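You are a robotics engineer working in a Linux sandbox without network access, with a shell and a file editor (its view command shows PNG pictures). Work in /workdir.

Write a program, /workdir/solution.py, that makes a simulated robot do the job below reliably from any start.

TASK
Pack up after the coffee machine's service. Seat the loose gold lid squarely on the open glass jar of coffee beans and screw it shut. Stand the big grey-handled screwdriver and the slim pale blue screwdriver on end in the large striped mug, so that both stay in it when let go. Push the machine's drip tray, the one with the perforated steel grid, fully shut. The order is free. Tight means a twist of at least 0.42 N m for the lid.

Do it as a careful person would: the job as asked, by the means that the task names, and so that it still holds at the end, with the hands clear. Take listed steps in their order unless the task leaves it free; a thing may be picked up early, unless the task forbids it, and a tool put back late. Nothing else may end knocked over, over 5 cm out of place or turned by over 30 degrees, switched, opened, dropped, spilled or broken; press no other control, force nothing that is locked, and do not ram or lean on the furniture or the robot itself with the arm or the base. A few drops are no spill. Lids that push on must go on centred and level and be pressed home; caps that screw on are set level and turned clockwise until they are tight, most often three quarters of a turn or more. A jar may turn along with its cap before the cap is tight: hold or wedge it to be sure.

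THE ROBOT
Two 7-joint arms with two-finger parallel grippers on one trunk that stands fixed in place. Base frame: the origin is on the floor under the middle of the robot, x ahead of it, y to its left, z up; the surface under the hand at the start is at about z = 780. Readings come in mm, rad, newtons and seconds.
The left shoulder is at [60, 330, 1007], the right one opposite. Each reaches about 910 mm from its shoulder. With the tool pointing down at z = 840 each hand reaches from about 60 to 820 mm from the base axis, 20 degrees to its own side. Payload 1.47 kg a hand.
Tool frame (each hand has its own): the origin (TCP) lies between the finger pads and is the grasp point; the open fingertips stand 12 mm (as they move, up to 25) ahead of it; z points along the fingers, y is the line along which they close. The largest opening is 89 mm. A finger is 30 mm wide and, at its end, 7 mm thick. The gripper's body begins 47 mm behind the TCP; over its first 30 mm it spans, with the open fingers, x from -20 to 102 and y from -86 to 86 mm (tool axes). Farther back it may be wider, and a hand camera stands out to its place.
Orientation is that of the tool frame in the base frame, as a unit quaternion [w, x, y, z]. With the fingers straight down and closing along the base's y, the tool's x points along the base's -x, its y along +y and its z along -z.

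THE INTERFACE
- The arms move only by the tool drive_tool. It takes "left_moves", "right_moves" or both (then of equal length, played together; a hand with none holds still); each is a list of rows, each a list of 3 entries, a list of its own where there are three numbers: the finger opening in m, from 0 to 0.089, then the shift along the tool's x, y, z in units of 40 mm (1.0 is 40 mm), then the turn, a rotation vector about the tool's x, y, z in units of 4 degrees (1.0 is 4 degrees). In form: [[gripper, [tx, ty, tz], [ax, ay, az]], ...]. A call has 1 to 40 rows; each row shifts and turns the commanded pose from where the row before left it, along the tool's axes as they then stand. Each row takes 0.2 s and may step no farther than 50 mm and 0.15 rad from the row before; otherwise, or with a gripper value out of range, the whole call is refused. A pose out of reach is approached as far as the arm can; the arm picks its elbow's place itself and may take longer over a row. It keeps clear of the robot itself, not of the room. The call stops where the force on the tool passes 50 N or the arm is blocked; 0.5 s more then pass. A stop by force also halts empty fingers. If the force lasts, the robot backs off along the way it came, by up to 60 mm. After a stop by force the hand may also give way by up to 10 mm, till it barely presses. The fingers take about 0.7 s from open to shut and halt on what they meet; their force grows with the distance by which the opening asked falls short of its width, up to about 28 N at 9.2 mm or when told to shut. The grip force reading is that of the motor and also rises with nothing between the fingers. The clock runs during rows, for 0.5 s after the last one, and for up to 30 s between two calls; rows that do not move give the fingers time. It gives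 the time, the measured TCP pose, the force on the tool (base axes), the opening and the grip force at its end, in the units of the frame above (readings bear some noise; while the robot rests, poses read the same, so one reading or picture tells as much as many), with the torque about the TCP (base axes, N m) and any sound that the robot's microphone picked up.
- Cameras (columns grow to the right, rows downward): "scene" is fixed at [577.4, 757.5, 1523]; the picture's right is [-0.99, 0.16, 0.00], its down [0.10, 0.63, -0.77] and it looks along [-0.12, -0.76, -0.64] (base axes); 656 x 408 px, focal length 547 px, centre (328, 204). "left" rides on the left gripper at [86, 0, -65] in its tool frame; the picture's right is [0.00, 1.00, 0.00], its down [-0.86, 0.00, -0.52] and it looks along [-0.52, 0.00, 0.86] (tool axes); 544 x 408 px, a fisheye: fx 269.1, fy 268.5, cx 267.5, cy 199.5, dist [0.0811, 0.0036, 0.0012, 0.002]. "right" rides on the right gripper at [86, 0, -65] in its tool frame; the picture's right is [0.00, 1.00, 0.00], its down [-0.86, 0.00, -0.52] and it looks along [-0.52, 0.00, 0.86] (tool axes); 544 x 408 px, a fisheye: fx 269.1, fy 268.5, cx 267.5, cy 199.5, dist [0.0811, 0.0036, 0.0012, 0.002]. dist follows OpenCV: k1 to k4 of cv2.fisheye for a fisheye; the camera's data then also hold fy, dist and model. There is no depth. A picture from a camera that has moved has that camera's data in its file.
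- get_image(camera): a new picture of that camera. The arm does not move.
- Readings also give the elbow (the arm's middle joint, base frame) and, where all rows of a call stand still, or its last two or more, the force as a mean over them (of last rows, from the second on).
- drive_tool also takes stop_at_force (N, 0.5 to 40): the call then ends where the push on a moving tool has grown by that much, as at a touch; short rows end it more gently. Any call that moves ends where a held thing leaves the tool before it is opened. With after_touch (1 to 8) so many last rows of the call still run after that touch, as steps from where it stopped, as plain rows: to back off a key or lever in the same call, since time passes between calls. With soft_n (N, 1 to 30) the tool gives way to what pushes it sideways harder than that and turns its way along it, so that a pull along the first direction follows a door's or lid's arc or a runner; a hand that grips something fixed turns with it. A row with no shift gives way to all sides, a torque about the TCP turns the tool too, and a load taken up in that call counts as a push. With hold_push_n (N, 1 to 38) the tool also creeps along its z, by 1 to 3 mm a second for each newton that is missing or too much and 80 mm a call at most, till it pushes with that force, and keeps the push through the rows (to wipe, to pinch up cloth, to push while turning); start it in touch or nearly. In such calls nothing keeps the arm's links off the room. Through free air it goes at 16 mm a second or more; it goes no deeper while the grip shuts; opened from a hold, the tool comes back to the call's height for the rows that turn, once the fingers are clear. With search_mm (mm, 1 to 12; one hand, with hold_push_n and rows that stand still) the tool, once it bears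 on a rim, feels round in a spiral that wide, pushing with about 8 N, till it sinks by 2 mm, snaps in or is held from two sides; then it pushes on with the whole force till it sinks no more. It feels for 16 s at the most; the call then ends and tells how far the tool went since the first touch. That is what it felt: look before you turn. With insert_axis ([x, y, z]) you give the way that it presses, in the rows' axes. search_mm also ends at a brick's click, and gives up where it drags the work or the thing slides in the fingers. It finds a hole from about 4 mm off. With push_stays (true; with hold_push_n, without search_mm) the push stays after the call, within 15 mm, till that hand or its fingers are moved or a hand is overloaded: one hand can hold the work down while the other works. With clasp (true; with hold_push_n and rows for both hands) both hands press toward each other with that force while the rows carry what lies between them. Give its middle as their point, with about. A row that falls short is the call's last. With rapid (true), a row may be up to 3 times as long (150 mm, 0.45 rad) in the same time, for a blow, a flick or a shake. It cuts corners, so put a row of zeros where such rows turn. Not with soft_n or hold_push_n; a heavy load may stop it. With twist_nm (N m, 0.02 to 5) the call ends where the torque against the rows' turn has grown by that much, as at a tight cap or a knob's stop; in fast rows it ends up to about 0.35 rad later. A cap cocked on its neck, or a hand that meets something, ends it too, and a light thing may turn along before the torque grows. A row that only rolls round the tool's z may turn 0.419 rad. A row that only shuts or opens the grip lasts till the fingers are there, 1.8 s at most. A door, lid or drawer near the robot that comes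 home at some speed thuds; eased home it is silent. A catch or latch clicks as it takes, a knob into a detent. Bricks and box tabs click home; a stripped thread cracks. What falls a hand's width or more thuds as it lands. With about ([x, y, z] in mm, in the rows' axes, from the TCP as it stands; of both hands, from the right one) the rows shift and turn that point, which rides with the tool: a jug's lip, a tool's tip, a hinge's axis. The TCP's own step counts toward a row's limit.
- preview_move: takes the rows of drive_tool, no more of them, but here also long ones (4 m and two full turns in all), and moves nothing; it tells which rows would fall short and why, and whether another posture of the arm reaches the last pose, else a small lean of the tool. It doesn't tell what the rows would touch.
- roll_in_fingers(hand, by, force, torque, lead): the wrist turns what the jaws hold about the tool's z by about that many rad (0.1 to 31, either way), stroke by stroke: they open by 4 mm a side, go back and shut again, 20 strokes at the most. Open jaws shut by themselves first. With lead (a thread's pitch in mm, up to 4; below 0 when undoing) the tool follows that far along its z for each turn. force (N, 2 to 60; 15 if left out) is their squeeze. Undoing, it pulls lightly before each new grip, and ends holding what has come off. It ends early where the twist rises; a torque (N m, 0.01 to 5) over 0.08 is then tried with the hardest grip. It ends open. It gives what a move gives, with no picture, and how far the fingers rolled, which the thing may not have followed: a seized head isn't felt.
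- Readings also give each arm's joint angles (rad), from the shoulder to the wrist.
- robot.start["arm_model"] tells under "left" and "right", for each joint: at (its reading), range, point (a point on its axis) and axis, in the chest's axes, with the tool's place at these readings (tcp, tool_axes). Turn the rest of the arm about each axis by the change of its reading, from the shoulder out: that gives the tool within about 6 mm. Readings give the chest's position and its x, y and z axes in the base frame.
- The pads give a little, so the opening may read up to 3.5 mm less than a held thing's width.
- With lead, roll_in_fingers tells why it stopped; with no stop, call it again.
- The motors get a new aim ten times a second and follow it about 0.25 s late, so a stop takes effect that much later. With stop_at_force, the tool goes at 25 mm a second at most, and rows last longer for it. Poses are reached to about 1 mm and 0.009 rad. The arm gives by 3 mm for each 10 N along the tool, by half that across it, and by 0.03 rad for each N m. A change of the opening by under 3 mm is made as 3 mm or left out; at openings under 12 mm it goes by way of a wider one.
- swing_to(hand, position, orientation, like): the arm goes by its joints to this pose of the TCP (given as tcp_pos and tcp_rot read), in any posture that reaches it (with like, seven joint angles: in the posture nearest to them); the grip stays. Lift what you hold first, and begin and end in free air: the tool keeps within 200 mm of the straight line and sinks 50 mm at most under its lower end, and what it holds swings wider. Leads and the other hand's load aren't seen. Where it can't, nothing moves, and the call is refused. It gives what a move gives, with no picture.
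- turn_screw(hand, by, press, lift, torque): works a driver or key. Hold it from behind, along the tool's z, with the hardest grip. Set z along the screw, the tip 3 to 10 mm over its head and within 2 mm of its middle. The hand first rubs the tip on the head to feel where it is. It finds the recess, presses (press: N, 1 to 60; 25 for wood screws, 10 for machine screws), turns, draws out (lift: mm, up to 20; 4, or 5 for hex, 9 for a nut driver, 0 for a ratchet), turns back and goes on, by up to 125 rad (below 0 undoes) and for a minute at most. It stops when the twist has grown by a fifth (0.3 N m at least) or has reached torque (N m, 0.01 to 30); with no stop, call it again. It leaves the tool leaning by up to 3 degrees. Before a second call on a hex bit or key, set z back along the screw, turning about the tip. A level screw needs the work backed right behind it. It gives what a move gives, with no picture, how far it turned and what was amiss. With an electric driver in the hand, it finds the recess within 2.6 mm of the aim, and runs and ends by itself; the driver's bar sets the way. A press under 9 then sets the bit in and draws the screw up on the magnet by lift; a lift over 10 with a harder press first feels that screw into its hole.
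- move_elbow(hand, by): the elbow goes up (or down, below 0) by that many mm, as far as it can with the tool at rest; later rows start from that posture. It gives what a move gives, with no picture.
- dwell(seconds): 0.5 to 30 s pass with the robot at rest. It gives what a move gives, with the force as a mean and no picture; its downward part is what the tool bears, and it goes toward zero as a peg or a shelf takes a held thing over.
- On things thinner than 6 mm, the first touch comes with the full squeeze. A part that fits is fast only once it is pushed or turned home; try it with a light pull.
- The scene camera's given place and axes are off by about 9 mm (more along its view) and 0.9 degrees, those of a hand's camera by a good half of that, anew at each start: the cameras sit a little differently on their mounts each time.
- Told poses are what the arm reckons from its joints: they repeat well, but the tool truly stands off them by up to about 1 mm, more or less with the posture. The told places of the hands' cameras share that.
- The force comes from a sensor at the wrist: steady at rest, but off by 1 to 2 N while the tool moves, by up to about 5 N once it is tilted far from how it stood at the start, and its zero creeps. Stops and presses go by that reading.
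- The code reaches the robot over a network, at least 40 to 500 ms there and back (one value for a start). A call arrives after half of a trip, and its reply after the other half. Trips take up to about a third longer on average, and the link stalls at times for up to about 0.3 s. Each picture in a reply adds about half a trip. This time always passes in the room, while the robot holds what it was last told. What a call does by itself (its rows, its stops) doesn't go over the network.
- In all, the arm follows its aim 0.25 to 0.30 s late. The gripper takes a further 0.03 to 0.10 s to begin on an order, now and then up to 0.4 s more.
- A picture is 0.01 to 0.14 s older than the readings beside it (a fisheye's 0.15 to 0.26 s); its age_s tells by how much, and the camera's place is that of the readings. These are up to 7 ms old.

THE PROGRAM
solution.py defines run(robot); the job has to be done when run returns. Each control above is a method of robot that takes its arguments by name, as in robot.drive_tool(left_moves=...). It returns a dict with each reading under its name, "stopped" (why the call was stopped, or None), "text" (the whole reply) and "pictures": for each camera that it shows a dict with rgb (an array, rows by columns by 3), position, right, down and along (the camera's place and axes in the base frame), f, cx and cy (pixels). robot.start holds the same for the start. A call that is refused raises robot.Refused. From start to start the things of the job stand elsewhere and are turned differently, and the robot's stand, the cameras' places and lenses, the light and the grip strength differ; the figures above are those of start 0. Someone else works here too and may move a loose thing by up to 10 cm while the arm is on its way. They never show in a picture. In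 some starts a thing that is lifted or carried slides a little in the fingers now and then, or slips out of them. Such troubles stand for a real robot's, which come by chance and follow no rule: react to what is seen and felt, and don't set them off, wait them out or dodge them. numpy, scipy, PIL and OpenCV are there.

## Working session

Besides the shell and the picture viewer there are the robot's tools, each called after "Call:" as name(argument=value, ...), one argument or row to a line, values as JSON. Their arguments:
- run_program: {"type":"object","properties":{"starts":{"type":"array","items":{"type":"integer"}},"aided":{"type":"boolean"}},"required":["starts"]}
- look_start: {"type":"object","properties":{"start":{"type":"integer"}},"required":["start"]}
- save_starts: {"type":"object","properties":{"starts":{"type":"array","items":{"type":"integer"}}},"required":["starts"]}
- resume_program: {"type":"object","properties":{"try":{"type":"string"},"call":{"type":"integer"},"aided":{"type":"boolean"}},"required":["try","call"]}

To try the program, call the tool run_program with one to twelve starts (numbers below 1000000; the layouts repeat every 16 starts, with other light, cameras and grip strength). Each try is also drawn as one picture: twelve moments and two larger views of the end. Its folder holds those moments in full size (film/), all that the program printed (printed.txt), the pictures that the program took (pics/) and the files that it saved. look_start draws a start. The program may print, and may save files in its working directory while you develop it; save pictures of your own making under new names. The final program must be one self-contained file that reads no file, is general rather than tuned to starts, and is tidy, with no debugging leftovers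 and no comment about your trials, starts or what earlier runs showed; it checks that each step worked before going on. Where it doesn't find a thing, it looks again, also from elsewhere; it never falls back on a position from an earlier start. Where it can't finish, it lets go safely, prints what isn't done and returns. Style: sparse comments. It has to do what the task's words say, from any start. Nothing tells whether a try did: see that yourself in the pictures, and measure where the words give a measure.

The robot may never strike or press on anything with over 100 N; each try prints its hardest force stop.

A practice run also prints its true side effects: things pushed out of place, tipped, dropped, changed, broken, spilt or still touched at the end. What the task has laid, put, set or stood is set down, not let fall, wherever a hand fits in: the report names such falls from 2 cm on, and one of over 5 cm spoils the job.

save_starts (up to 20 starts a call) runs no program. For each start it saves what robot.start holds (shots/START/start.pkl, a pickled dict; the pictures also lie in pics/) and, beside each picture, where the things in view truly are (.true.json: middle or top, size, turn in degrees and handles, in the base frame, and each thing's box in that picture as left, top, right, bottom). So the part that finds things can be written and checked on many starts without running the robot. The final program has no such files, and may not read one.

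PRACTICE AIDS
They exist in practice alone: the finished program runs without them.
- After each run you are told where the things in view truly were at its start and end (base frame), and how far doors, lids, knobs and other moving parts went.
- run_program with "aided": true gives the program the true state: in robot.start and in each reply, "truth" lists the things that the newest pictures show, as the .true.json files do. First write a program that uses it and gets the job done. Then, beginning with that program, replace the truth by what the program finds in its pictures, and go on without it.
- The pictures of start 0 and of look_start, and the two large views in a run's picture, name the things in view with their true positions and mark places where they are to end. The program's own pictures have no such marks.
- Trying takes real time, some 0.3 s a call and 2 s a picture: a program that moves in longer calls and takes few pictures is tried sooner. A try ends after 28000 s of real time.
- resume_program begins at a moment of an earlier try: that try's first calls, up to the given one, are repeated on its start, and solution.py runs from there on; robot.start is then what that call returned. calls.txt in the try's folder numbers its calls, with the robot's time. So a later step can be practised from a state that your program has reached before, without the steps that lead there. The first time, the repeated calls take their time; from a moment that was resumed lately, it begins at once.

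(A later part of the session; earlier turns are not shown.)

Call:
run_program(
  starts=[5008,5025,5042,5059,5076,5093,5110,5127],
)

```text
start 5008: the program ran to its end; ended at 252 s after 129 calls; force stops 0; side effects: none; picture: runs/025_start5008/film.png
truly, at the start (base frame, mm): bean jar middle [405.0, 309.0, 839.0], turned 6.0 degrees; grey screwdriver middle [799.0, 170.0, 791.0], turned -178.0 degrees; striped mug middle [586.0, -9.0, 825.0], turned -149.0 degrees; blue screwdriver middle [688.0, 144.0, 787.0], turned -172.0 degrees; drip tray middle [553.0, -213.0, 805.0], slid to 115.0 (shut 0.0, open 230.0); cup size dial middle [568.0, -125.0, 1056.0], turned to 0.0 degrees (shut 0.0, open 120.0); power key middle [566.0, -178.0, 1053.0], slid to -0.0 (shut 0.0, open 2.0); coffee key middle [565.0, -206.0, 1053.0], slid to -0.0 (shut 0.0, open 2.0); rinse key middle [566.0, -234.0, 1053.0], slid to -0.0 (shut 0.0, open 2.0); coffee spout middle [542.0, -206.0, 927.0], slid to 0.0 (shut 0.0, open 12.0); aroma dial middle [568.0, -285.0, 1053.0], turned to 0.0 degrees (shut 0.0, open 120.0); lid middle [380.0, 170.0, 787.0], turned 180.0 degrees; rail bracket middle [641.0, -268.0, 1057.0], slid to 0.0 (shut 0.0, open 8.0); drip grid middle [460.0, -199.0, 813.0], turned 180.0 degrees; grounds box middle [590.0, -224.0, 833.0], turned 180.0 degrees; brew unit middle [702.0, -252.0, 945.0], turned 180.0 degrees
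truly, at the end (base frame, mm): bean jar middle [405.0, 309.0, 839.0], turned 6.0 degrees; grey screwdriver middle [632.0, 10.0, 873.0], turned 3.0 degrees; striped mug middle [586.0, -9.0, 825.0], turned -149.0 degrees; blue screwdriver middle [606.0, -2.0, 838.0], turned -61.0 degrees; drip tray middle [668.0, -213.0, 805.0], slid to -0.0 (shut 0.0, open 230.0); cup size dial middle [568.0, -125.0, 1056.0], turned to 0.0 degrees (shut 0.0, open 120.0); coffee spout middle [542.0, -206.0, 926.0], slid to 0.1 (shut 0.0, open 12.0); flat brush middle [659.0, 73.0, 784.0], turned -170.0 degrees; coffee machine middle [744.0, -199.0, 942.0], turned 180.0 degrees; rail bracket middle [641.0, -268.0, 1057.0], slid to -0.0 (shut 0.0, open 8.0); old outlet valve middle [796.0, 16.0, 798.0], turned 180.0 degrees; brew unit middle [702.0, -252.0, 945.0], turned 180.0 degrees; drip grid middle [574.0, -199.0, 813.0], turned 180.0 degrees; torch switch middle [663.0, 285.0, 816.0], slid to -0.0 (shut 0.0, open 6.0); syringe middle [833.0, 117.0, 788.0], turned -41.0 degrees; service door middle [697.0, -301.0, 957.0], turned to 0.0 degrees (shut 0.0, open 100.0)
truly, parts that move: drip tray slides from 0 (shut) to 230 (open) mm: 115 at the start, -0 to 115 on the way, -0 at the end; cup size dial turns from 0 (shut) to 120 (open) degrees: 0 at the start, 0 to 0 on the way, 0 at the end; power key slides from 0 (shut) to 2 (open) mm: -0 at the start, -0 to -0 on the way, -0 at the end; coffee key slides from 0 (shut) to 2 (open) mm: -0 at the start, -0 to -0 on the way, -0 at the end; rinse key slides from 0 (shut) to 2 (open) mm: -0 at the start, -0 to -0 on the way, -0 at the end; coffee spout slides from 0 (shut) to 12 (open) mm: 0 at the start, 0 to 0.1 on the way, 0.1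 at the end; aroma dial turns from 0 (shut) to 120 (open) degrees: 0 at the start, 0 to 0 on the way, 0 at the end; rail bracket slides from 0 (shut) to 8 (open) mm: 0 at the start, 0 to 0 on the way, -0 at the end
all done

start 5025: the program ran to its end; ended at 265 s after 128 calls; force stops 0; side effects: none; picture: runs/025_start5025/film.png
truly, at the start (base frame, mm): bean jar middle [551.0, 151.0, 839.0], turned 24.0 degrees; grey screwdriver middle [849.0, 170.0, 791.0], turned -178.0 degrees; striped mug middle [636.0, -9.0, 825.0], turned -149.0 degrees; blue screwdriver middle [738.0, 144.0, 787.0], turned -172.0 degrees; drip tray middle [603.0, -213.0, 805.0], slid to 115.0 (shut 0.0, open 230.0); cup size dial middle [618.0, -125.0, 1056.0], turned to 0.0 degrees (shut 0.0, open 120.0); power key middle [616.0, -178.0, 1053.0], slid to -0.0 (shut 0.0, open 2.0); coffee key middle [615.0, -206.0, 1053.0], slid to -0.0 (shut 0.0, open 2.0); rinse key middle [616.0, -234.0, 1053.0], slid to -0.0 (shut 0.0, open 2.0); coffee spout middle [592.0, -206.0, 927.0], slid to 0.0 (shut 0.0, open 12.0); rail bracket middle [691.0, -268.0, 1057.0], slid to 0.0 (shut 0.0, open 8.0); drip grid middle [510.0, -199.0, 813.0], turned 180.0 degrees; teaspoon middle [630.0, 570.0, 787.0], turned -128.0 degrees
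truly, at the end (base frame, mm): bean jar middle [550.0, 151.0, 839.0], turned 24.0 degrees; grey screwdriver middle [683.0, 0.0, 872.0], turned -8.0 degrees; striped mug middle [636.0, -9.0, 825.0], turned -149.0 degrees; blue screwdriver middle [657.0, -7.0, 839.0], turned -104.0 degrees; drip tray middle [718.0, -213.0, 805.0], slid to -0.0 (shut 0.0, open 230.0); cup size dial middle [618.0, -125.0, 1056.0], turned to 0.0 degrees (shut 0.0, open 120.0); lid middle [550.0, 151.0, 894.0], turned -110.0 degrees; power key middle [616.0, -178.0, 1053.0], slid to -0.0 (shut 0.0, open 2.0); coffee key middle [615.0, -206.0, 1053.0], slid to -0.0 (shut 0.0, open 2.0); rinse key middle [616.0, -234.0, 1053.0], slid to -0.0 (shut 0.0, open 2.0); flat brush middle [709.0, 73.0, 784.0], turned -170.0 degrees; coffee spout middle [592.0, -206.0, 926.0], slid to 0.1 (shut 0.0, open 12.0); aroma dial middle [618.0, -285.0, 1053.0], turned to 0.0 degrees (shut 0.0, open 120.0); rail bracket middle [691.0, -268.0, 1057.0], slid to 0.0 (shut 0.0, open 8.0); coffee machine middle [794.0, -199.0, 942.0], turned 180.0 degrees; old outlet valve middle [846.0, 16.0, 798.0], turned 180.0 degrees
truly, parts that move: drip tray slides from 0 (shut) to 230 (open) mm: 115 at the start, -0 to 115 on the way, -0 at the end; cup size dial turns from 0 (shut) to 120 (open) degrees: 0 at the start, 0 to 0 on the way, 0 at the end; power key slides from 0 (shut) to 2 (open) mm: -0 at the start, -0 to -0 on the way, -0 at the end; coffee key slides from 0 (shut) to 2 (open) mm: -0 at the start, -0 to -0 on the way, -0 at the end; rinse key slides from 0 (shut) to 2 (open) mm: -0 at the start, -0 to -0 on the way, -0 at the end; coffee spout slides from 0 (shut) to 12 (open) mm: 0 at the start,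 0 to 0.1 on the way, 0.1 at the end; rail bracket slides from 0 (shut) to 8 (open) mm: 0 at the start, 0 to 0 on the way, 0 at the end; service door turns from 0 (shut) to 100 (open) degrees: 0 at the start, 0 to 0 on the way, -0 at the end
all done

start 5042: the program ran to its end; ended at 329 s after 137 calls; force stops 0; side effects: none; picture: runs/025_start5042/film.png
truly, at the start (base frame, mm): bean jar middle [473.0, 342.0, 839.0], turned -176.0 degrees; grey screwdriver middle [799.0, 120.0, 791.0], turned -178.0 degrees; striped mug middle [586.0, -59.0, 825.0], turned -149.0 degrees; blue screwdriver middle [688.0, 94.0, 787.0], turned -172.0 degrees; drip tray middle [553.0, -263.0, 805.0], slid to 115.0 (shut 0.0, open 230.0); cup size dial middle [568.0, -175.0, 1056.0], turned to 0.0 degrees (shut 0.0, open 120.0); power key middle [566.0, -228.0, 1053.0], slid to -0.0 (shut 0.0, open 2.0); coffee spout middle [542.0, -256.0, 927.0], slid to 0.0 (shut 0.0, open 12.0); drip grid middle [460.0, -249.0, 813.0], turned 180.0 degrees; lid middle [380.0, 120.0, 787.0], turned 180.0 degrees; rail bracket middle [641.0, -318.0, 1057.0], slid to 0.0 (shut 0.0, open 8.0); grounds box middle [590.0, -274.0, 833.0], turned 180.0 degrees; torch switch middle [663.0, 235.0, 816.0], slid to -0.0 (shut 0.0, open 6.0); pocket torch middle [672.0, 239.0, 797.0], turned 20.0 degrees; brew unit middle [702.0, -302.0, 945.0], turned 180.0 degrees; espresso cup middle [630.0, 400.0, 808.0], turned -160.0 degrees
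truly, at the end (base frame, mm): bean jar middle [471.0, 343.0, 839.0], turned -176.0 degrees; grey screwdriver middle [633.0, -49.0, 873.0], turned -12.0 degrees; striped mug middle [586.0, -59.0, 825.0], turned -149.0 degrees; blue screwdriver middle [605.0, -55.0, 839.0], turned -75.0 degrees; drip tray middle [668.0, -263.0, 805.0], slid to -0.0 (shut 0.0, open 230.0); cup size dial middle [568.0, -175.0, 1056.0], turned to 0.0 degrees (shut 0.0, open 120.0); coffee spout middle [542.0, -256.0, 926.0], slid to 0.1 (shut 0.0, open 12.0); flat brush middle [659.0, 23.0, 784.0], turned -170.0 degrees; rail bracket middle [641.0, -318.0, 1057.0], slid to -0.0 (shut 0.0, open 8.0); coffee machine middle [744.0, -249.0, 942.0], turned 180.0 degrees; old outlet valve middle [796.0, -34.0, 798.0], turned 180.0 degrees; brew unit middle [702.0, -302.0, 945.0], turned 180.0 degrees; torch switch middle [663.0, 235.0, 816.0], slid to -0.0 (shut 0.0, open 6.0); drip grid middle [574.0, -249.0, 813.0], turned 180.0 degrees; pocket torch middle [672.0, 239.0, 797.0], turned 20.0 degrees; syringe middle [833.0, 67.0, 788.0], turned -41.0 degrees
truly, parts that move: drip tray slides from 0 (shut) to 230 (open) mm: 115 at the start, -0 to 115 on the way, -0 at the end; cup size dial turns from 0 (shut) to 120 (open) degrees: 0 at the start, 0 to 0 on the way, 0 at the end; power key slides from 0 (shut) to 2 (open) mm: -0 at the start, -0 to -0 on the way, -0 at the end; coffee spout slides from 0 (shut) to 12 (open) mm: 0 at the start, 0 to 0.1 on the way, 0.1 at the end; rail bracket slides from 0 (shut) to 8 (open) mm: 0 at the start, 0 to 0 on the way, -0 at the end; torch switch slides from 0 (shut) to 6 (open) mm: -0 at the start, -0 to -0 on the way, -0 at the end; service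 door turns from 0 (shut) to 100 (open) degrees: 0 at the start, 0 to 0 on the way, 0 at the end; syringe plunger slides from 0 (shut) to 54 (open) mm: 10 at the start, 10 to 10 on the way, 10 at the end
all done

start 5059: the program ran to its end; ended at 256 s after 130 calls; force stops 0; side effects: none; picture: runs/025_start5059/film.png
truly, at the start (base frame, mm): bean jar middle [416.0, 428.0, 839.0], turned -69.0 degrees; grey screwdriver middle [749.0, 170.0, 791.0], turned -178.0 degrees; striped mug middle [536.0, -9.0, 825.0], turned -149.0 degrees; blue screwdriver middle [638.0, 144.0, 787.0], turned -172.0 degrees; drip tray middle [503.0, -212.0, 805.0], slid to 115.0 (shut 0.0, open 230.0); cup size dial middle [518.0, -124.0, 1056.0], turned to 0.0 degrees (shut 0.0, open 120.0); power key middle [516.0, -178.0, 1053.0], slid to -0.0 (shut 0.0, open 2.0); coffee key middle [515.0, -206.0, 1053.0], slid to -0.0 (shut 0.0, open 2.0); rinse key middle [516.0, -234.0, 1053.0], slid to -0.0 (shut 0.0, open 2.0); aroma dial middle [518.0, -285.0, 1053.0], turned to 0.0 degrees (shut 0.0, open 120.0); rail bracket middle [592.0, -268.0, 1057.0], slid to 0.0 (shut 0.0, open 8.0); coffee spout middle [492.0, -206.0, 927.0], slid to 0.0 (shut 0.0, open 12.0); brew unit middle [652.0, -252.0, 945.0], turned -180.0 degrees; coffee machine middle [694.0, -198.0, 942.0], turned 180.0 degrees; drip grid middle [410.0, -199.0, 813.0], turned -180.0 degrees; grounds box middle [540.0, -224.0, 833.0], turned -180.0 degrees
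truly, at the end (base frame, mm): bean jar middle [416.0, 428.0, 839.0], turned -71.0 degrees; grey screwdriver middle [577.0, 21.0, 874.0], turned 20.0 degrees; striped mug middle [536.0, -9.0, 825.0], turned -150.0 degrees; blue screwdriver middle [561.0, 3.0, 839.0], turned -52.0 degrees; drip tray middle [618.0, -212.0, 805.0], slid to -0.0 (shut 0.0, open 230.0); cup size dial middle [518.0, -124.0, 1056.0], turned to 0.0 degrees (shut 0.0, open 120.0); coffee spout middle [492.0, -206.0, 926.0], slid to 0.1 (shut 0.0, open 12.0); rail bracket middle [592.0, -268.0, 1057.0], slid to 0.0 (shut 0.0, open 8.0); flat brush middle [609.0, 74.0, 784.0], turned -170.0 degrees; coffee machine middle [694.0, -198.0, 942.0], turned 180.0 degrees; drip grid middle [525.0, -199.0, 813.0], turned 180.0 degrees; old outlet valve middle [746.0, 16.0, 798.0], turned 180.0 degrees; brew unit middle [652.0, -252.0, 945.0], turned -180.0 degrees; torch switch middle [613.0, 286.0, 816.0], slid to -0.0 (shut 0.0, open 6.0); syringe middle [783.0, 117.0, 788.0], turned -41.0 degrees; service door middle [647.0, -301.0, 957.0], turned to 0.0 degrees (shut 0.0, open 100.0)
truly, parts that move: drip tray slides from 0 (shut) to 230 (open) mm: 115 at the start, -0 to 115 on the way, -0 at the end; cup size dial turns from 0 (shut) to 120 (open) degrees: 0 at the start, 0 to 0 on the way, 0 at the end; power key slides from 0 (shut) to 2 (open) mm: -0 at the start, -0 to -0 on the way, -0 at the end; coffee key slides from 0 (shut) to 2 (open) mm: -0 at the start, -0 to -0 on the way, -0 at the end; rinse key slides from 0 (shut) to 2 (open) mm: -0 at the start, -0 to -0 on the way, -0 at the end; aroma dial turns from 0 (shut) to 120 (open) degrees: 0 at the start, 0 to 0 on the way, 0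 at the end; rail bracket slides from 0 (shut) to 8 (open) mm: 0 at the start, 0 to 0 on the way, 0 at the end; coffee spout slides from 0 (shut) to 12 (open) mm: 0 at the start, 0 to 0.1 on the way, 0.1 at the end
all done

start 5076: the program ran to its end; ended at 253 s after 127 calls; force stops 0; side effects: none; picture: runs/025_start5076/film.png
truly, at the start (base frame, mm): bean jar middle [353.0, 341.0, 839.0], turned -54.0 degrees; grey screwdriver middle [749.0, 220.0, 791.0], turned -178.0 degrees; striped mug middle [536.0, 41.0, 825.0], turned -149.0 degrees; blue screwdriver middle [638.0, 194.0, 787.0], turned -172.0 degrees; drip tray middle [503.0, -162.0, 805.0], slid to 115.0 (shut 0.0, open 230.0); cup size dial middle [518.0, -74.0, 1056.0], turned to 0.0 degrees (shut 0.0, open 120.0); power key middle [516.0, -128.0, 1053.0], slid to -0.0 (shut 0.0, open 2.0); coffee key middle [515.0, -156.0, 1053.0], slid to -0.0 (shut 0.0, open 2.0); rinse key middle [516.0, -184.0, 1053.0], slid to -0.0 (shut 0.0, open 2.0); aroma dial middle [518.0, -235.0, 1053.0], turned to 0.0 degrees (shut 0.0, open 120.0); coffee spout middle [492.0, -156.0, 927.0], slid to 0.0 (shut 0.0, open 12.0); brew unit middle [652.0, -202.0, 945.0], turned -180.0 degrees; drip grid middle [410.0, -149.0, 813.0], turned -180.0 degrees; coffee machine middle [694.0, -148.0, 942.0], turned 180.0 degrees; grounds box middle [540.0, -174.0, 833.0], turned -180.0 degrees; coffee puck middle [518.0, -147.0, 796.0], turned -180.0 degrees
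truly, at the end (base frame, mm): bean jar middle [350.0, 343.0, 839.0], turned -53.0 degrees; grey screwdriver middle [581.0, 64.0, 874.0], turned 6.0 degrees; striped mug middle [536.0, 41.0, 825.0], turned -149.0 degrees; blue screwdriver middle [557.0, 50.0, 839.0], turned -52.0 degrees; drip tray middle [618.0, -162.0, 805.0], slid to -0.0 (shut 0.0, open 230.0); power key middle [516.0, -128.0, 1053.0], slid to -0.0 (shut 0.0, open 2.0); cup size dial middle [518.0, -74.0, 1056.0], turned to 0.0 degrees (shut 0.0, open 120.0); coffee key middle [515.0, -156.0, 1053.0], slid to -0.0 (shut 0.0, open 2.0); rinse key middle [516.0, -184.0, 1053.0], slid to -0.0 (shut 0.0, open 2.0); coffee spout middle [492.0, -156.0, 926.0], slid to 0.1 (shut 0.0, open 12.0); aroma dial middle [518.0, -235.0, 1053.0], turned to 0.0 degrees (shut 0.0, open 120.0); rail bracket middle [592.0, -218.0, 1057.0], slid to 0.0 (shut 0.0, open 8.0); flat brush middle [609.0, 124.0, 784.0], turned -170.0 degrees; drip grid middle [525.0, -149.0, 813.0], turned 180.0 degrees; coffee machine middle [694.0, -148.0, 942.0], turned 180.0 degrees; old outlet valve middle [746.0, 66.0, 798.0], turned 180.0 degrees
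truly, parts that move: drip tray slides from 0 (shut) to 230 (open) mm: 115 at the start, -0 to 115 on the way, -0 at the end; cup size dial turns from 0 (shut) to 120 (open) degrees: 0 at the start, 0 to 0 on the way, 0 at the end; power key slides from 0 (shut) to 2 (open) mm: -0 at the start, -0 to -0 on the way, -0 at the end; coffee key slides from 0 (shut) to 2 (open) mm: -0 at the start, -0 to -0 on the way, -0 at the end; rinse key slides from 0 (shut) to 2 (open) mm: -0 at the start, -0 to -0 on the way, -0 at the end; aroma dial turns from 0 (shut) to 120 (open) degrees: 0 at the start, 0 to 0 on the way, 0 at the end; coffee spout slides from 0 (shut) to 12 (open) mm: 0 at the start, 0 to 0.1 on the way, 0.1 at the end; torch switch slides from 0 (shut) to 6 (open) mm: -0 at the start, -0 to -0 on the way, -0 at the end
all done

start 5093: the program ran to its end; ended at 235 s after 124 calls; force stops 0; side effects: none; picture: runs/025_start5093/film.png
truly, at the start (base frame, mm): bean jar middle [307.0, 271.0, 839.0], turned -162.0 degrees; grey screwdriver middle [799.0, 170.0, 791.0], turned -178.0 degrees; striped mug middle [586.0, -9.0, 825.0], turned -149.0 degrees; blue screwdriver middle [688.0, 144.0, 787.0], turned -172.0 degrees; drip tray middle [553.0, -213.0, 805.0], slid to 115.0 (shut 0.0, open 230.0); cup size dial middle [568.0, -125.0, 1056.0], turned to 0.0 degrees (shut 0.0, open 120.0); power key middle [566.0, -178.0, 1053.0], slid to -0.0 (shut 0.0, open 2.0); coffee key middle [565.0, -206.0, 1053.0], slid to -0.0 (shut 0.0, open 2.0); rinse key middle [566.0, -234.0, 1053.0], slid to -0.0 (shut 0.0, open 2.0); aroma dial middle [568.0, -285.0, 1053.0], turned to 0.0 degrees (shut 0.0, open 120.0); coffee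 spout middle [542.0, -206.0, 927.0], slid to 0.0 (shut 0.0, open 12.0); lid middle [380.0, 170.0, 787.0], turned 180.0 degrees; rail bracket middle [641.0, -268.0, 1057.0], slid to 0.0 (shut 0.0, open 8.0); drip grid middle [460.0, -199.0, 813.0], turned 180.0 degrees; torch switch middle [663.0, 285.0, 816.0], slid to -0.0 (shut 0.0, open 6.0); grounds box middle [590.0, -224.0, 833.0], turned 180.0 degrees
truly, at the end (base frame, mm): bean jar middle [306.0, 272.0, 839.0], turned -161.0 degrees; grey screwdriver middle [630.0, 16.0, 873.0], turned 12.0 degrees; striped mug middle [586.0, -9.0, 825.0], turned -149.0 degrees; blue screwdriver middle [607.0, 0.0, 839.0], turned -50.0 degrees; drip tray middle [668.0, -213.0, 805.0], slid to -0.0 (shut 0.0, open 230.0); cup size dial middle [568.0, -125.0, 1056.0], turned to 0.0 degrees (shut 0.0, open 120.0); coffee spout middle [542.0, -206.0, 926.0], slid to 0.1 (shut 0.0, open 12.0); flat brush middle [659.0, 73.0, 784.0], turned -170.0 degrees; coffee machine middle [744.0, -199.0, 942.0], turned 180.0 degrees; rail bracket middle [641.0, -268.0, 1057.0], slid to -0.0 (shut 0.0, open 8.0); old outlet valve middle [796.0, 16.0, 798.0], turned 180.0 degrees; brew unit middle [702.0, -252.0, 945.0], turned 180.0 degrees; drip grid middle [575.0, -199.0, 813.0], turned 180.0 degrees; torch switch middle [663.0, 285.0, 816.0], slid to -0.0 (shut 0.0, open 6.0); syringe middle [833.0, 117.0, 788.0], turned -41.0 degrees; service door middle [697.0, -301.0, 957.0], turned to 0.0 degrees (shut 0.0, open 100.0)
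truly, parts that move: drip tray slides from 0 (shut) to 230 (open) mm: 115 at the start, -0 to 115 on the way, -0 at the end; cup size dial turns from 0 (shut) to 120 (open) degrees: 0 at the start, 0 to 0 on the way, 0 at the end; power key slides from 0 (shut) to 2 (open) mm: -0 at the start, -0 to -0 on the way, -0 at the end; coffee key slides from 0 (shut) to 2 (open) mm: -0 at the start, -0 to -0 on the way, -0 at the end; rinse key slides from 0 (shut) to 2 (open) mm: -0 at the start, -0 to -0 on the way, -0 at the end; aroma dial turns from 0 (shut) to 120 (open) degrees: 0 at the start, 0 to 0 on the way, 0 at the end; coffee spout slides from 0 (shut) to 12 (open) mm: 0 at the start, 0 to 0.1 on the way, 0.1 at the end; rail bracket slides from 0 (shut) to 8 (open) mm: 0 at the start, 0 to 0 on the way, -0 at the end
all done

start 5110: the program ran to its end; ended at 271 s after 129 calls; force stops 0; side effects: none; picture: runs/025_start5110/film.png
truly, at the start (base frame, mm): bean jar middle [284.0, 346.0, 839.0], turned 17.0 degrees; grey screwdriver middle [749.0, 220.0, 791.0], turned -178.0 degrees; striped mug middle [536.0, 41.0, 825.0], turned -149.0 degrees; blue screwdriver middle [638.0, 194.0, 787.0], turned -172.0 degrees; drip tray middle [503.0, -162.0, 805.0], slid to 115.0 (shut 0.0, open 230.0); cup size dial middle [518.0, -75.0, 1056.0], turned to 0.0 degrees (shut 0.0, open 120.0); power key middle [516.0, -128.0, 1053.0], slid to -0.0 (shut 0.0, open 2.0); coffee key middle [515.0, -156.0, 1053.0], slid to -0.0 (shut 0.0, open 2.0); rinse key middle [516.0, -184.0, 1053.0], slid to -0.0 (shut 0.0, open 2.0); coffee spout middle [492.0, -156.0, 927.0], slid to 0.0 (shut 0.0, open 12.0); aroma dial middle [518.0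, -235.0, 1053.0], turned to 0.0 degrees (shut 0.0, open 120.0); brew unit middle [652.0, -202.0, 945.0], turned 180.0 degrees; drip grid middle [410.0, -149.0, 813.0], turned 180.0 degrees; grounds box middle [540.0, -174.0, 833.0], turned 180.0 degrees; coffee machine middle [694.0, -149.0, 942.0], turned 180.0 degrees; service door middle [647.0, -251.0, 957.0], turned to 0.0 degrees (shut 0.0, open 100.0)
truly, at the end (base frame, mm): bean jar middle [286.0, 348.0, 839.0], turned 16.0 degrees; grey screwdriver middle [581.0, 67.0, 873.0], turned 13.0 degrees; striped mug middle [537.0, 41.0, 825.0], turned -151.0 degrees; blue screwdriver middle [558.0, 50.0, 838.0], turned -51.0 degrees; drip tray middle [618.0, -163.0, 805.0], slid to -0.0 (shut 0.0, open 230.0); cup size dial middle [518.0, -75.0, 1056.0], turned to 0.0 degrees (shut 0.0, open 120.0); power key middle [516.0, -128.0, 1053.0], slid to -0.0 (shut 0.0, open 2.0); coffee key middle [515.0, -156.0, 1053.0], slid to -0.0 (shut 0.0, open 2.0); rinse key middle [516.0, -184.0, 1053.0], slid to -0.0 (shut 0.0, open 2.0); coffee spout middle [492.0, -156.0, 926.0], slid to 0.1 (shut 0.0, open 12.0); aroma dial middle [518.0, -235.0, 1053.0], turned to 0.0 degrees (shut 0.0, open 120.0); coffee machine middle [694.0, -149.0, 942.0], turned 180.0 degrees; flat brush middle [609.0, 123.0, 784.0], turned -170.0 degrees; brew unit middle [652.0, -202.0, 945.0], turned 180.0 degrees; drip grid middle [525.0, -149.0, 813.0], turned 180.0 degrees; service door middle [647.0, -251.0, 957.0], turned to 0.0 degrees (shut 0.0, open 100.0)
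truly, parts that move: drip tray slides from 0 (shut) to 230 (open) mm: 115 at the start, -0 to 115 on the way, -0 at the end; cup size dial turns from 0 (shut) to 120 (open) degrees: 0 at the start, 0 to 0 on the way, 0 at the end; power key slides from 0 (shut) to 2 (open) mm: -0 at the start, -0 to -0 on the way, -0 at the end; coffee key slides from 0 (shut) to 2 (open) mm: -0 at the start, -0 to -0 on the way, -0 at the end; rinse key slides from 0 (shut) to 2 (open) mm: -0 at the start, -0 to -0 on the way, -0 at the end; coffee spout slides from 0 (shut) to 12 (open) mm: 0 at the start, 0 to 0.1 on the way, 0.1 at the end; aroma dial turns from 0 (shut) to 120 (open) degrees: 0 at the start, 0 to 0 on the way, 0 at the end; service door turns from 0 (shut) to 100 (open) degrees: 0 at the start, 0 to 0 on the way, 0 at the end
all done

start 5127: the program ran to its end; ended at 267 s after 127 calls; force stops 0; side effects: none; picture: runs/025_start5127/film.png
truly, at the start (base frame, mm): bean jar middle [442.0, 240.0, 839.0], turned 69.0 degrees; grey screwdriver middle [749.0, 170.0, 791.0], turned -178.0 degrees; striped mug middle [536.0, -9.0, 825.0], turned -149.0 degrees; blue screwdriver middle [638.0, 144.0, 787.0], turned -172.0 degrees; drip tray middle [503.0, -212.0, 805.0], slid to 115.0 (shut 0.0, open 230.0); cup size dial middle [518.0, -125.0, 1056.0], turned to 0.0 degrees (shut 0.0, open 120.0); power key middle [516.0, -178.0, 1053.0], slid to -0.0 (shut 0.0, open 2.0); coffee key middle [515.0, -206.0, 1053.0], slid to -0.0 (shut 0.0, open 2.0); rinse key middle [516.0, -234.0, 1053.0], slid to -0.0 (shut 0.0, open 2.0); aroma dial middle [518.0, -285.0, 1053.0], turned to 0.0 degrees (shut 0.0, open 120.0); coffee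 spout middle [492.0, -206.0, 927.0], slid to 0.0 (shut 0.0, open 12.0); rail bracket middle [591.0, -268.0, 1057.0], slid to 0.0 (shut 0.0, open 8.0); lid middle [330.0, 170.0, 787.0], turned 180.0 degrees; drip grid middle [410.0, -199.0, 813.0], turned 180.0 degrees; brew unit middle [652.0, -252.0, 945.0], turned 180.0 degrees; service door middle [647.0, -301.0, 957.0], turned to 0.0 degrees (shut 0.0, open 100.0)
truly, at the end (base frame, mm): bean jar middle [440.0, 242.0, 839.0], turned 68.0 degrees; grey screwdriver middle [584.0, 2.0, 873.0], turned -11.0 degrees; striped mug middle [536.0, -9.0, 825.0], turned -149.0 degrees; blue screwdriver middle [555.0, -4.0, 839.0], turned -75.0 degrees; drip tray middle [618.0, -213.0, 805.0], slid to -0.0 (shut 0.0, open 230.0); cup size dial middle [518.0, -125.0, 1056.0], turned to 0.0 degrees (shut 0.0, open 120.0); coffee spout middle [492.0, -206.0, 926.0], slid to 0.1 (shut 0.0, open 12.0); rail bracket middle [591.0, -268.0, 1057.0], slid to -0.0 (shut 0.0, open 8.0); flat brush middle [609.0, 73.0, 784.0], turned -170.0 degrees; lid middle [440.0, 242.0, 894.0], turned -60.0 degrees; coffee machine middle [694.0, -199.0, 942.0], turned 180.0 degrees; drip grid middle [525.0, -199.0, 813.0], turned 180.0 degrees; old outlet valve middle [746.0, 16.0, 798.0], turned 180.0 degrees; brew unit middle [652.0, -252.0, 945.0], turned 180.0 degrees; torch switch middle [613.0, 285.0, 816.0], slid to -0.0 (shut 0.0, open 6.0); syringe middle [783.0, 117.0, 788.0], turned -41.0 degrees
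truly, parts that move: drip tray slides from 0 (shut) to 230 (open) mm: 115 at the start, -0 to 115 on the way, -0 at the end; cup size dial turns from 0 (shut) to 120 (open) degrees: 0 at the start, 0 to 0 on the way, 0 at the end; power key slides from 0 (shut) to 2 (open) mm: -0 at the start, -0 to -0 on the way, -0 at the end; coffee key slides from 0 (shut) to 2 (open) mm: -0 at the start, -0 to -0 on the way, -0 at the end; rinse key slides from 0 (shut) to 2 (open) mm: -0 at the start, -0 to -0 on the way, -0 at the end; aroma dial turns from 0 (shut) to 120 (open) degrees: 0 at the start, 0 to 0 on the way, 0 at the end; coffee spout slides from 0 (shut) to 12 (open) mm: 0 at the start, 0 to 0.1 on the way, 0.1 at the end; rail bracket slides from 0 (shut) to 8 (open) mm: 0 at the start, 0 to 0 on the way, -0 at the end
all done
```

View /workdir/runs/025_start5042/film.png

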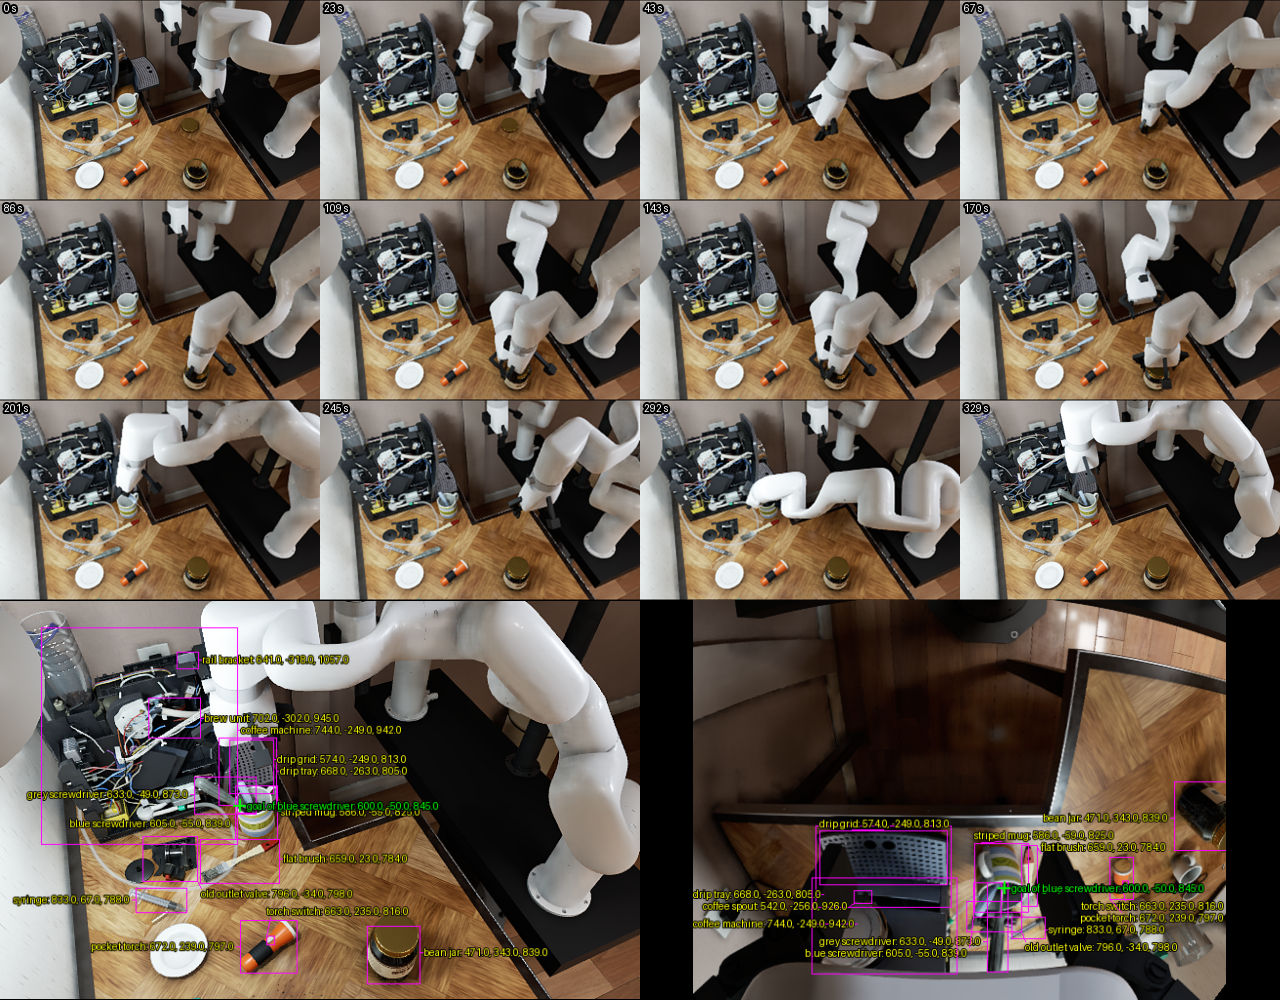

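```bash
cd /workdir && ls runs/025_start5042 runs/025_start5042/film; tail -5 runs/025_start5042/calls.txt | cut -c1-200; grep -c . runs/025_start5042/calls.txt; python3 -c "
import cv2,glob
for f in sorted(glob.glob('runs/025_start5042/film/*'))[-3:]: print(f,cv2.imread(f).shape)"
```

```text
runs/025_start5042:
calls.txt
film
film.png
pics
printed.txt
solution.py

runs/025_start5042/film:
00_0s.png
01_23s.png
02_43s.png
03_67s.png
04_86s.png
05_109s.png
06_143s.png
07_170s.png
08_201s.png
09_245s.png
10_292s.png
11_329s.png
133 315.0 s drive_tool
134 324.0 s drive_tool
135 325.4 s drive_tool
136 328.6 s drive_tool
137 329.1 s get_image
137
runs/025_start5042/film/09_245s.png (400, 640, 3)
runs/025_start5042/film/10_292s.png (400, 640, 3)
runs/025_start5042/film/11_329s.png (400, 640, 3)
```

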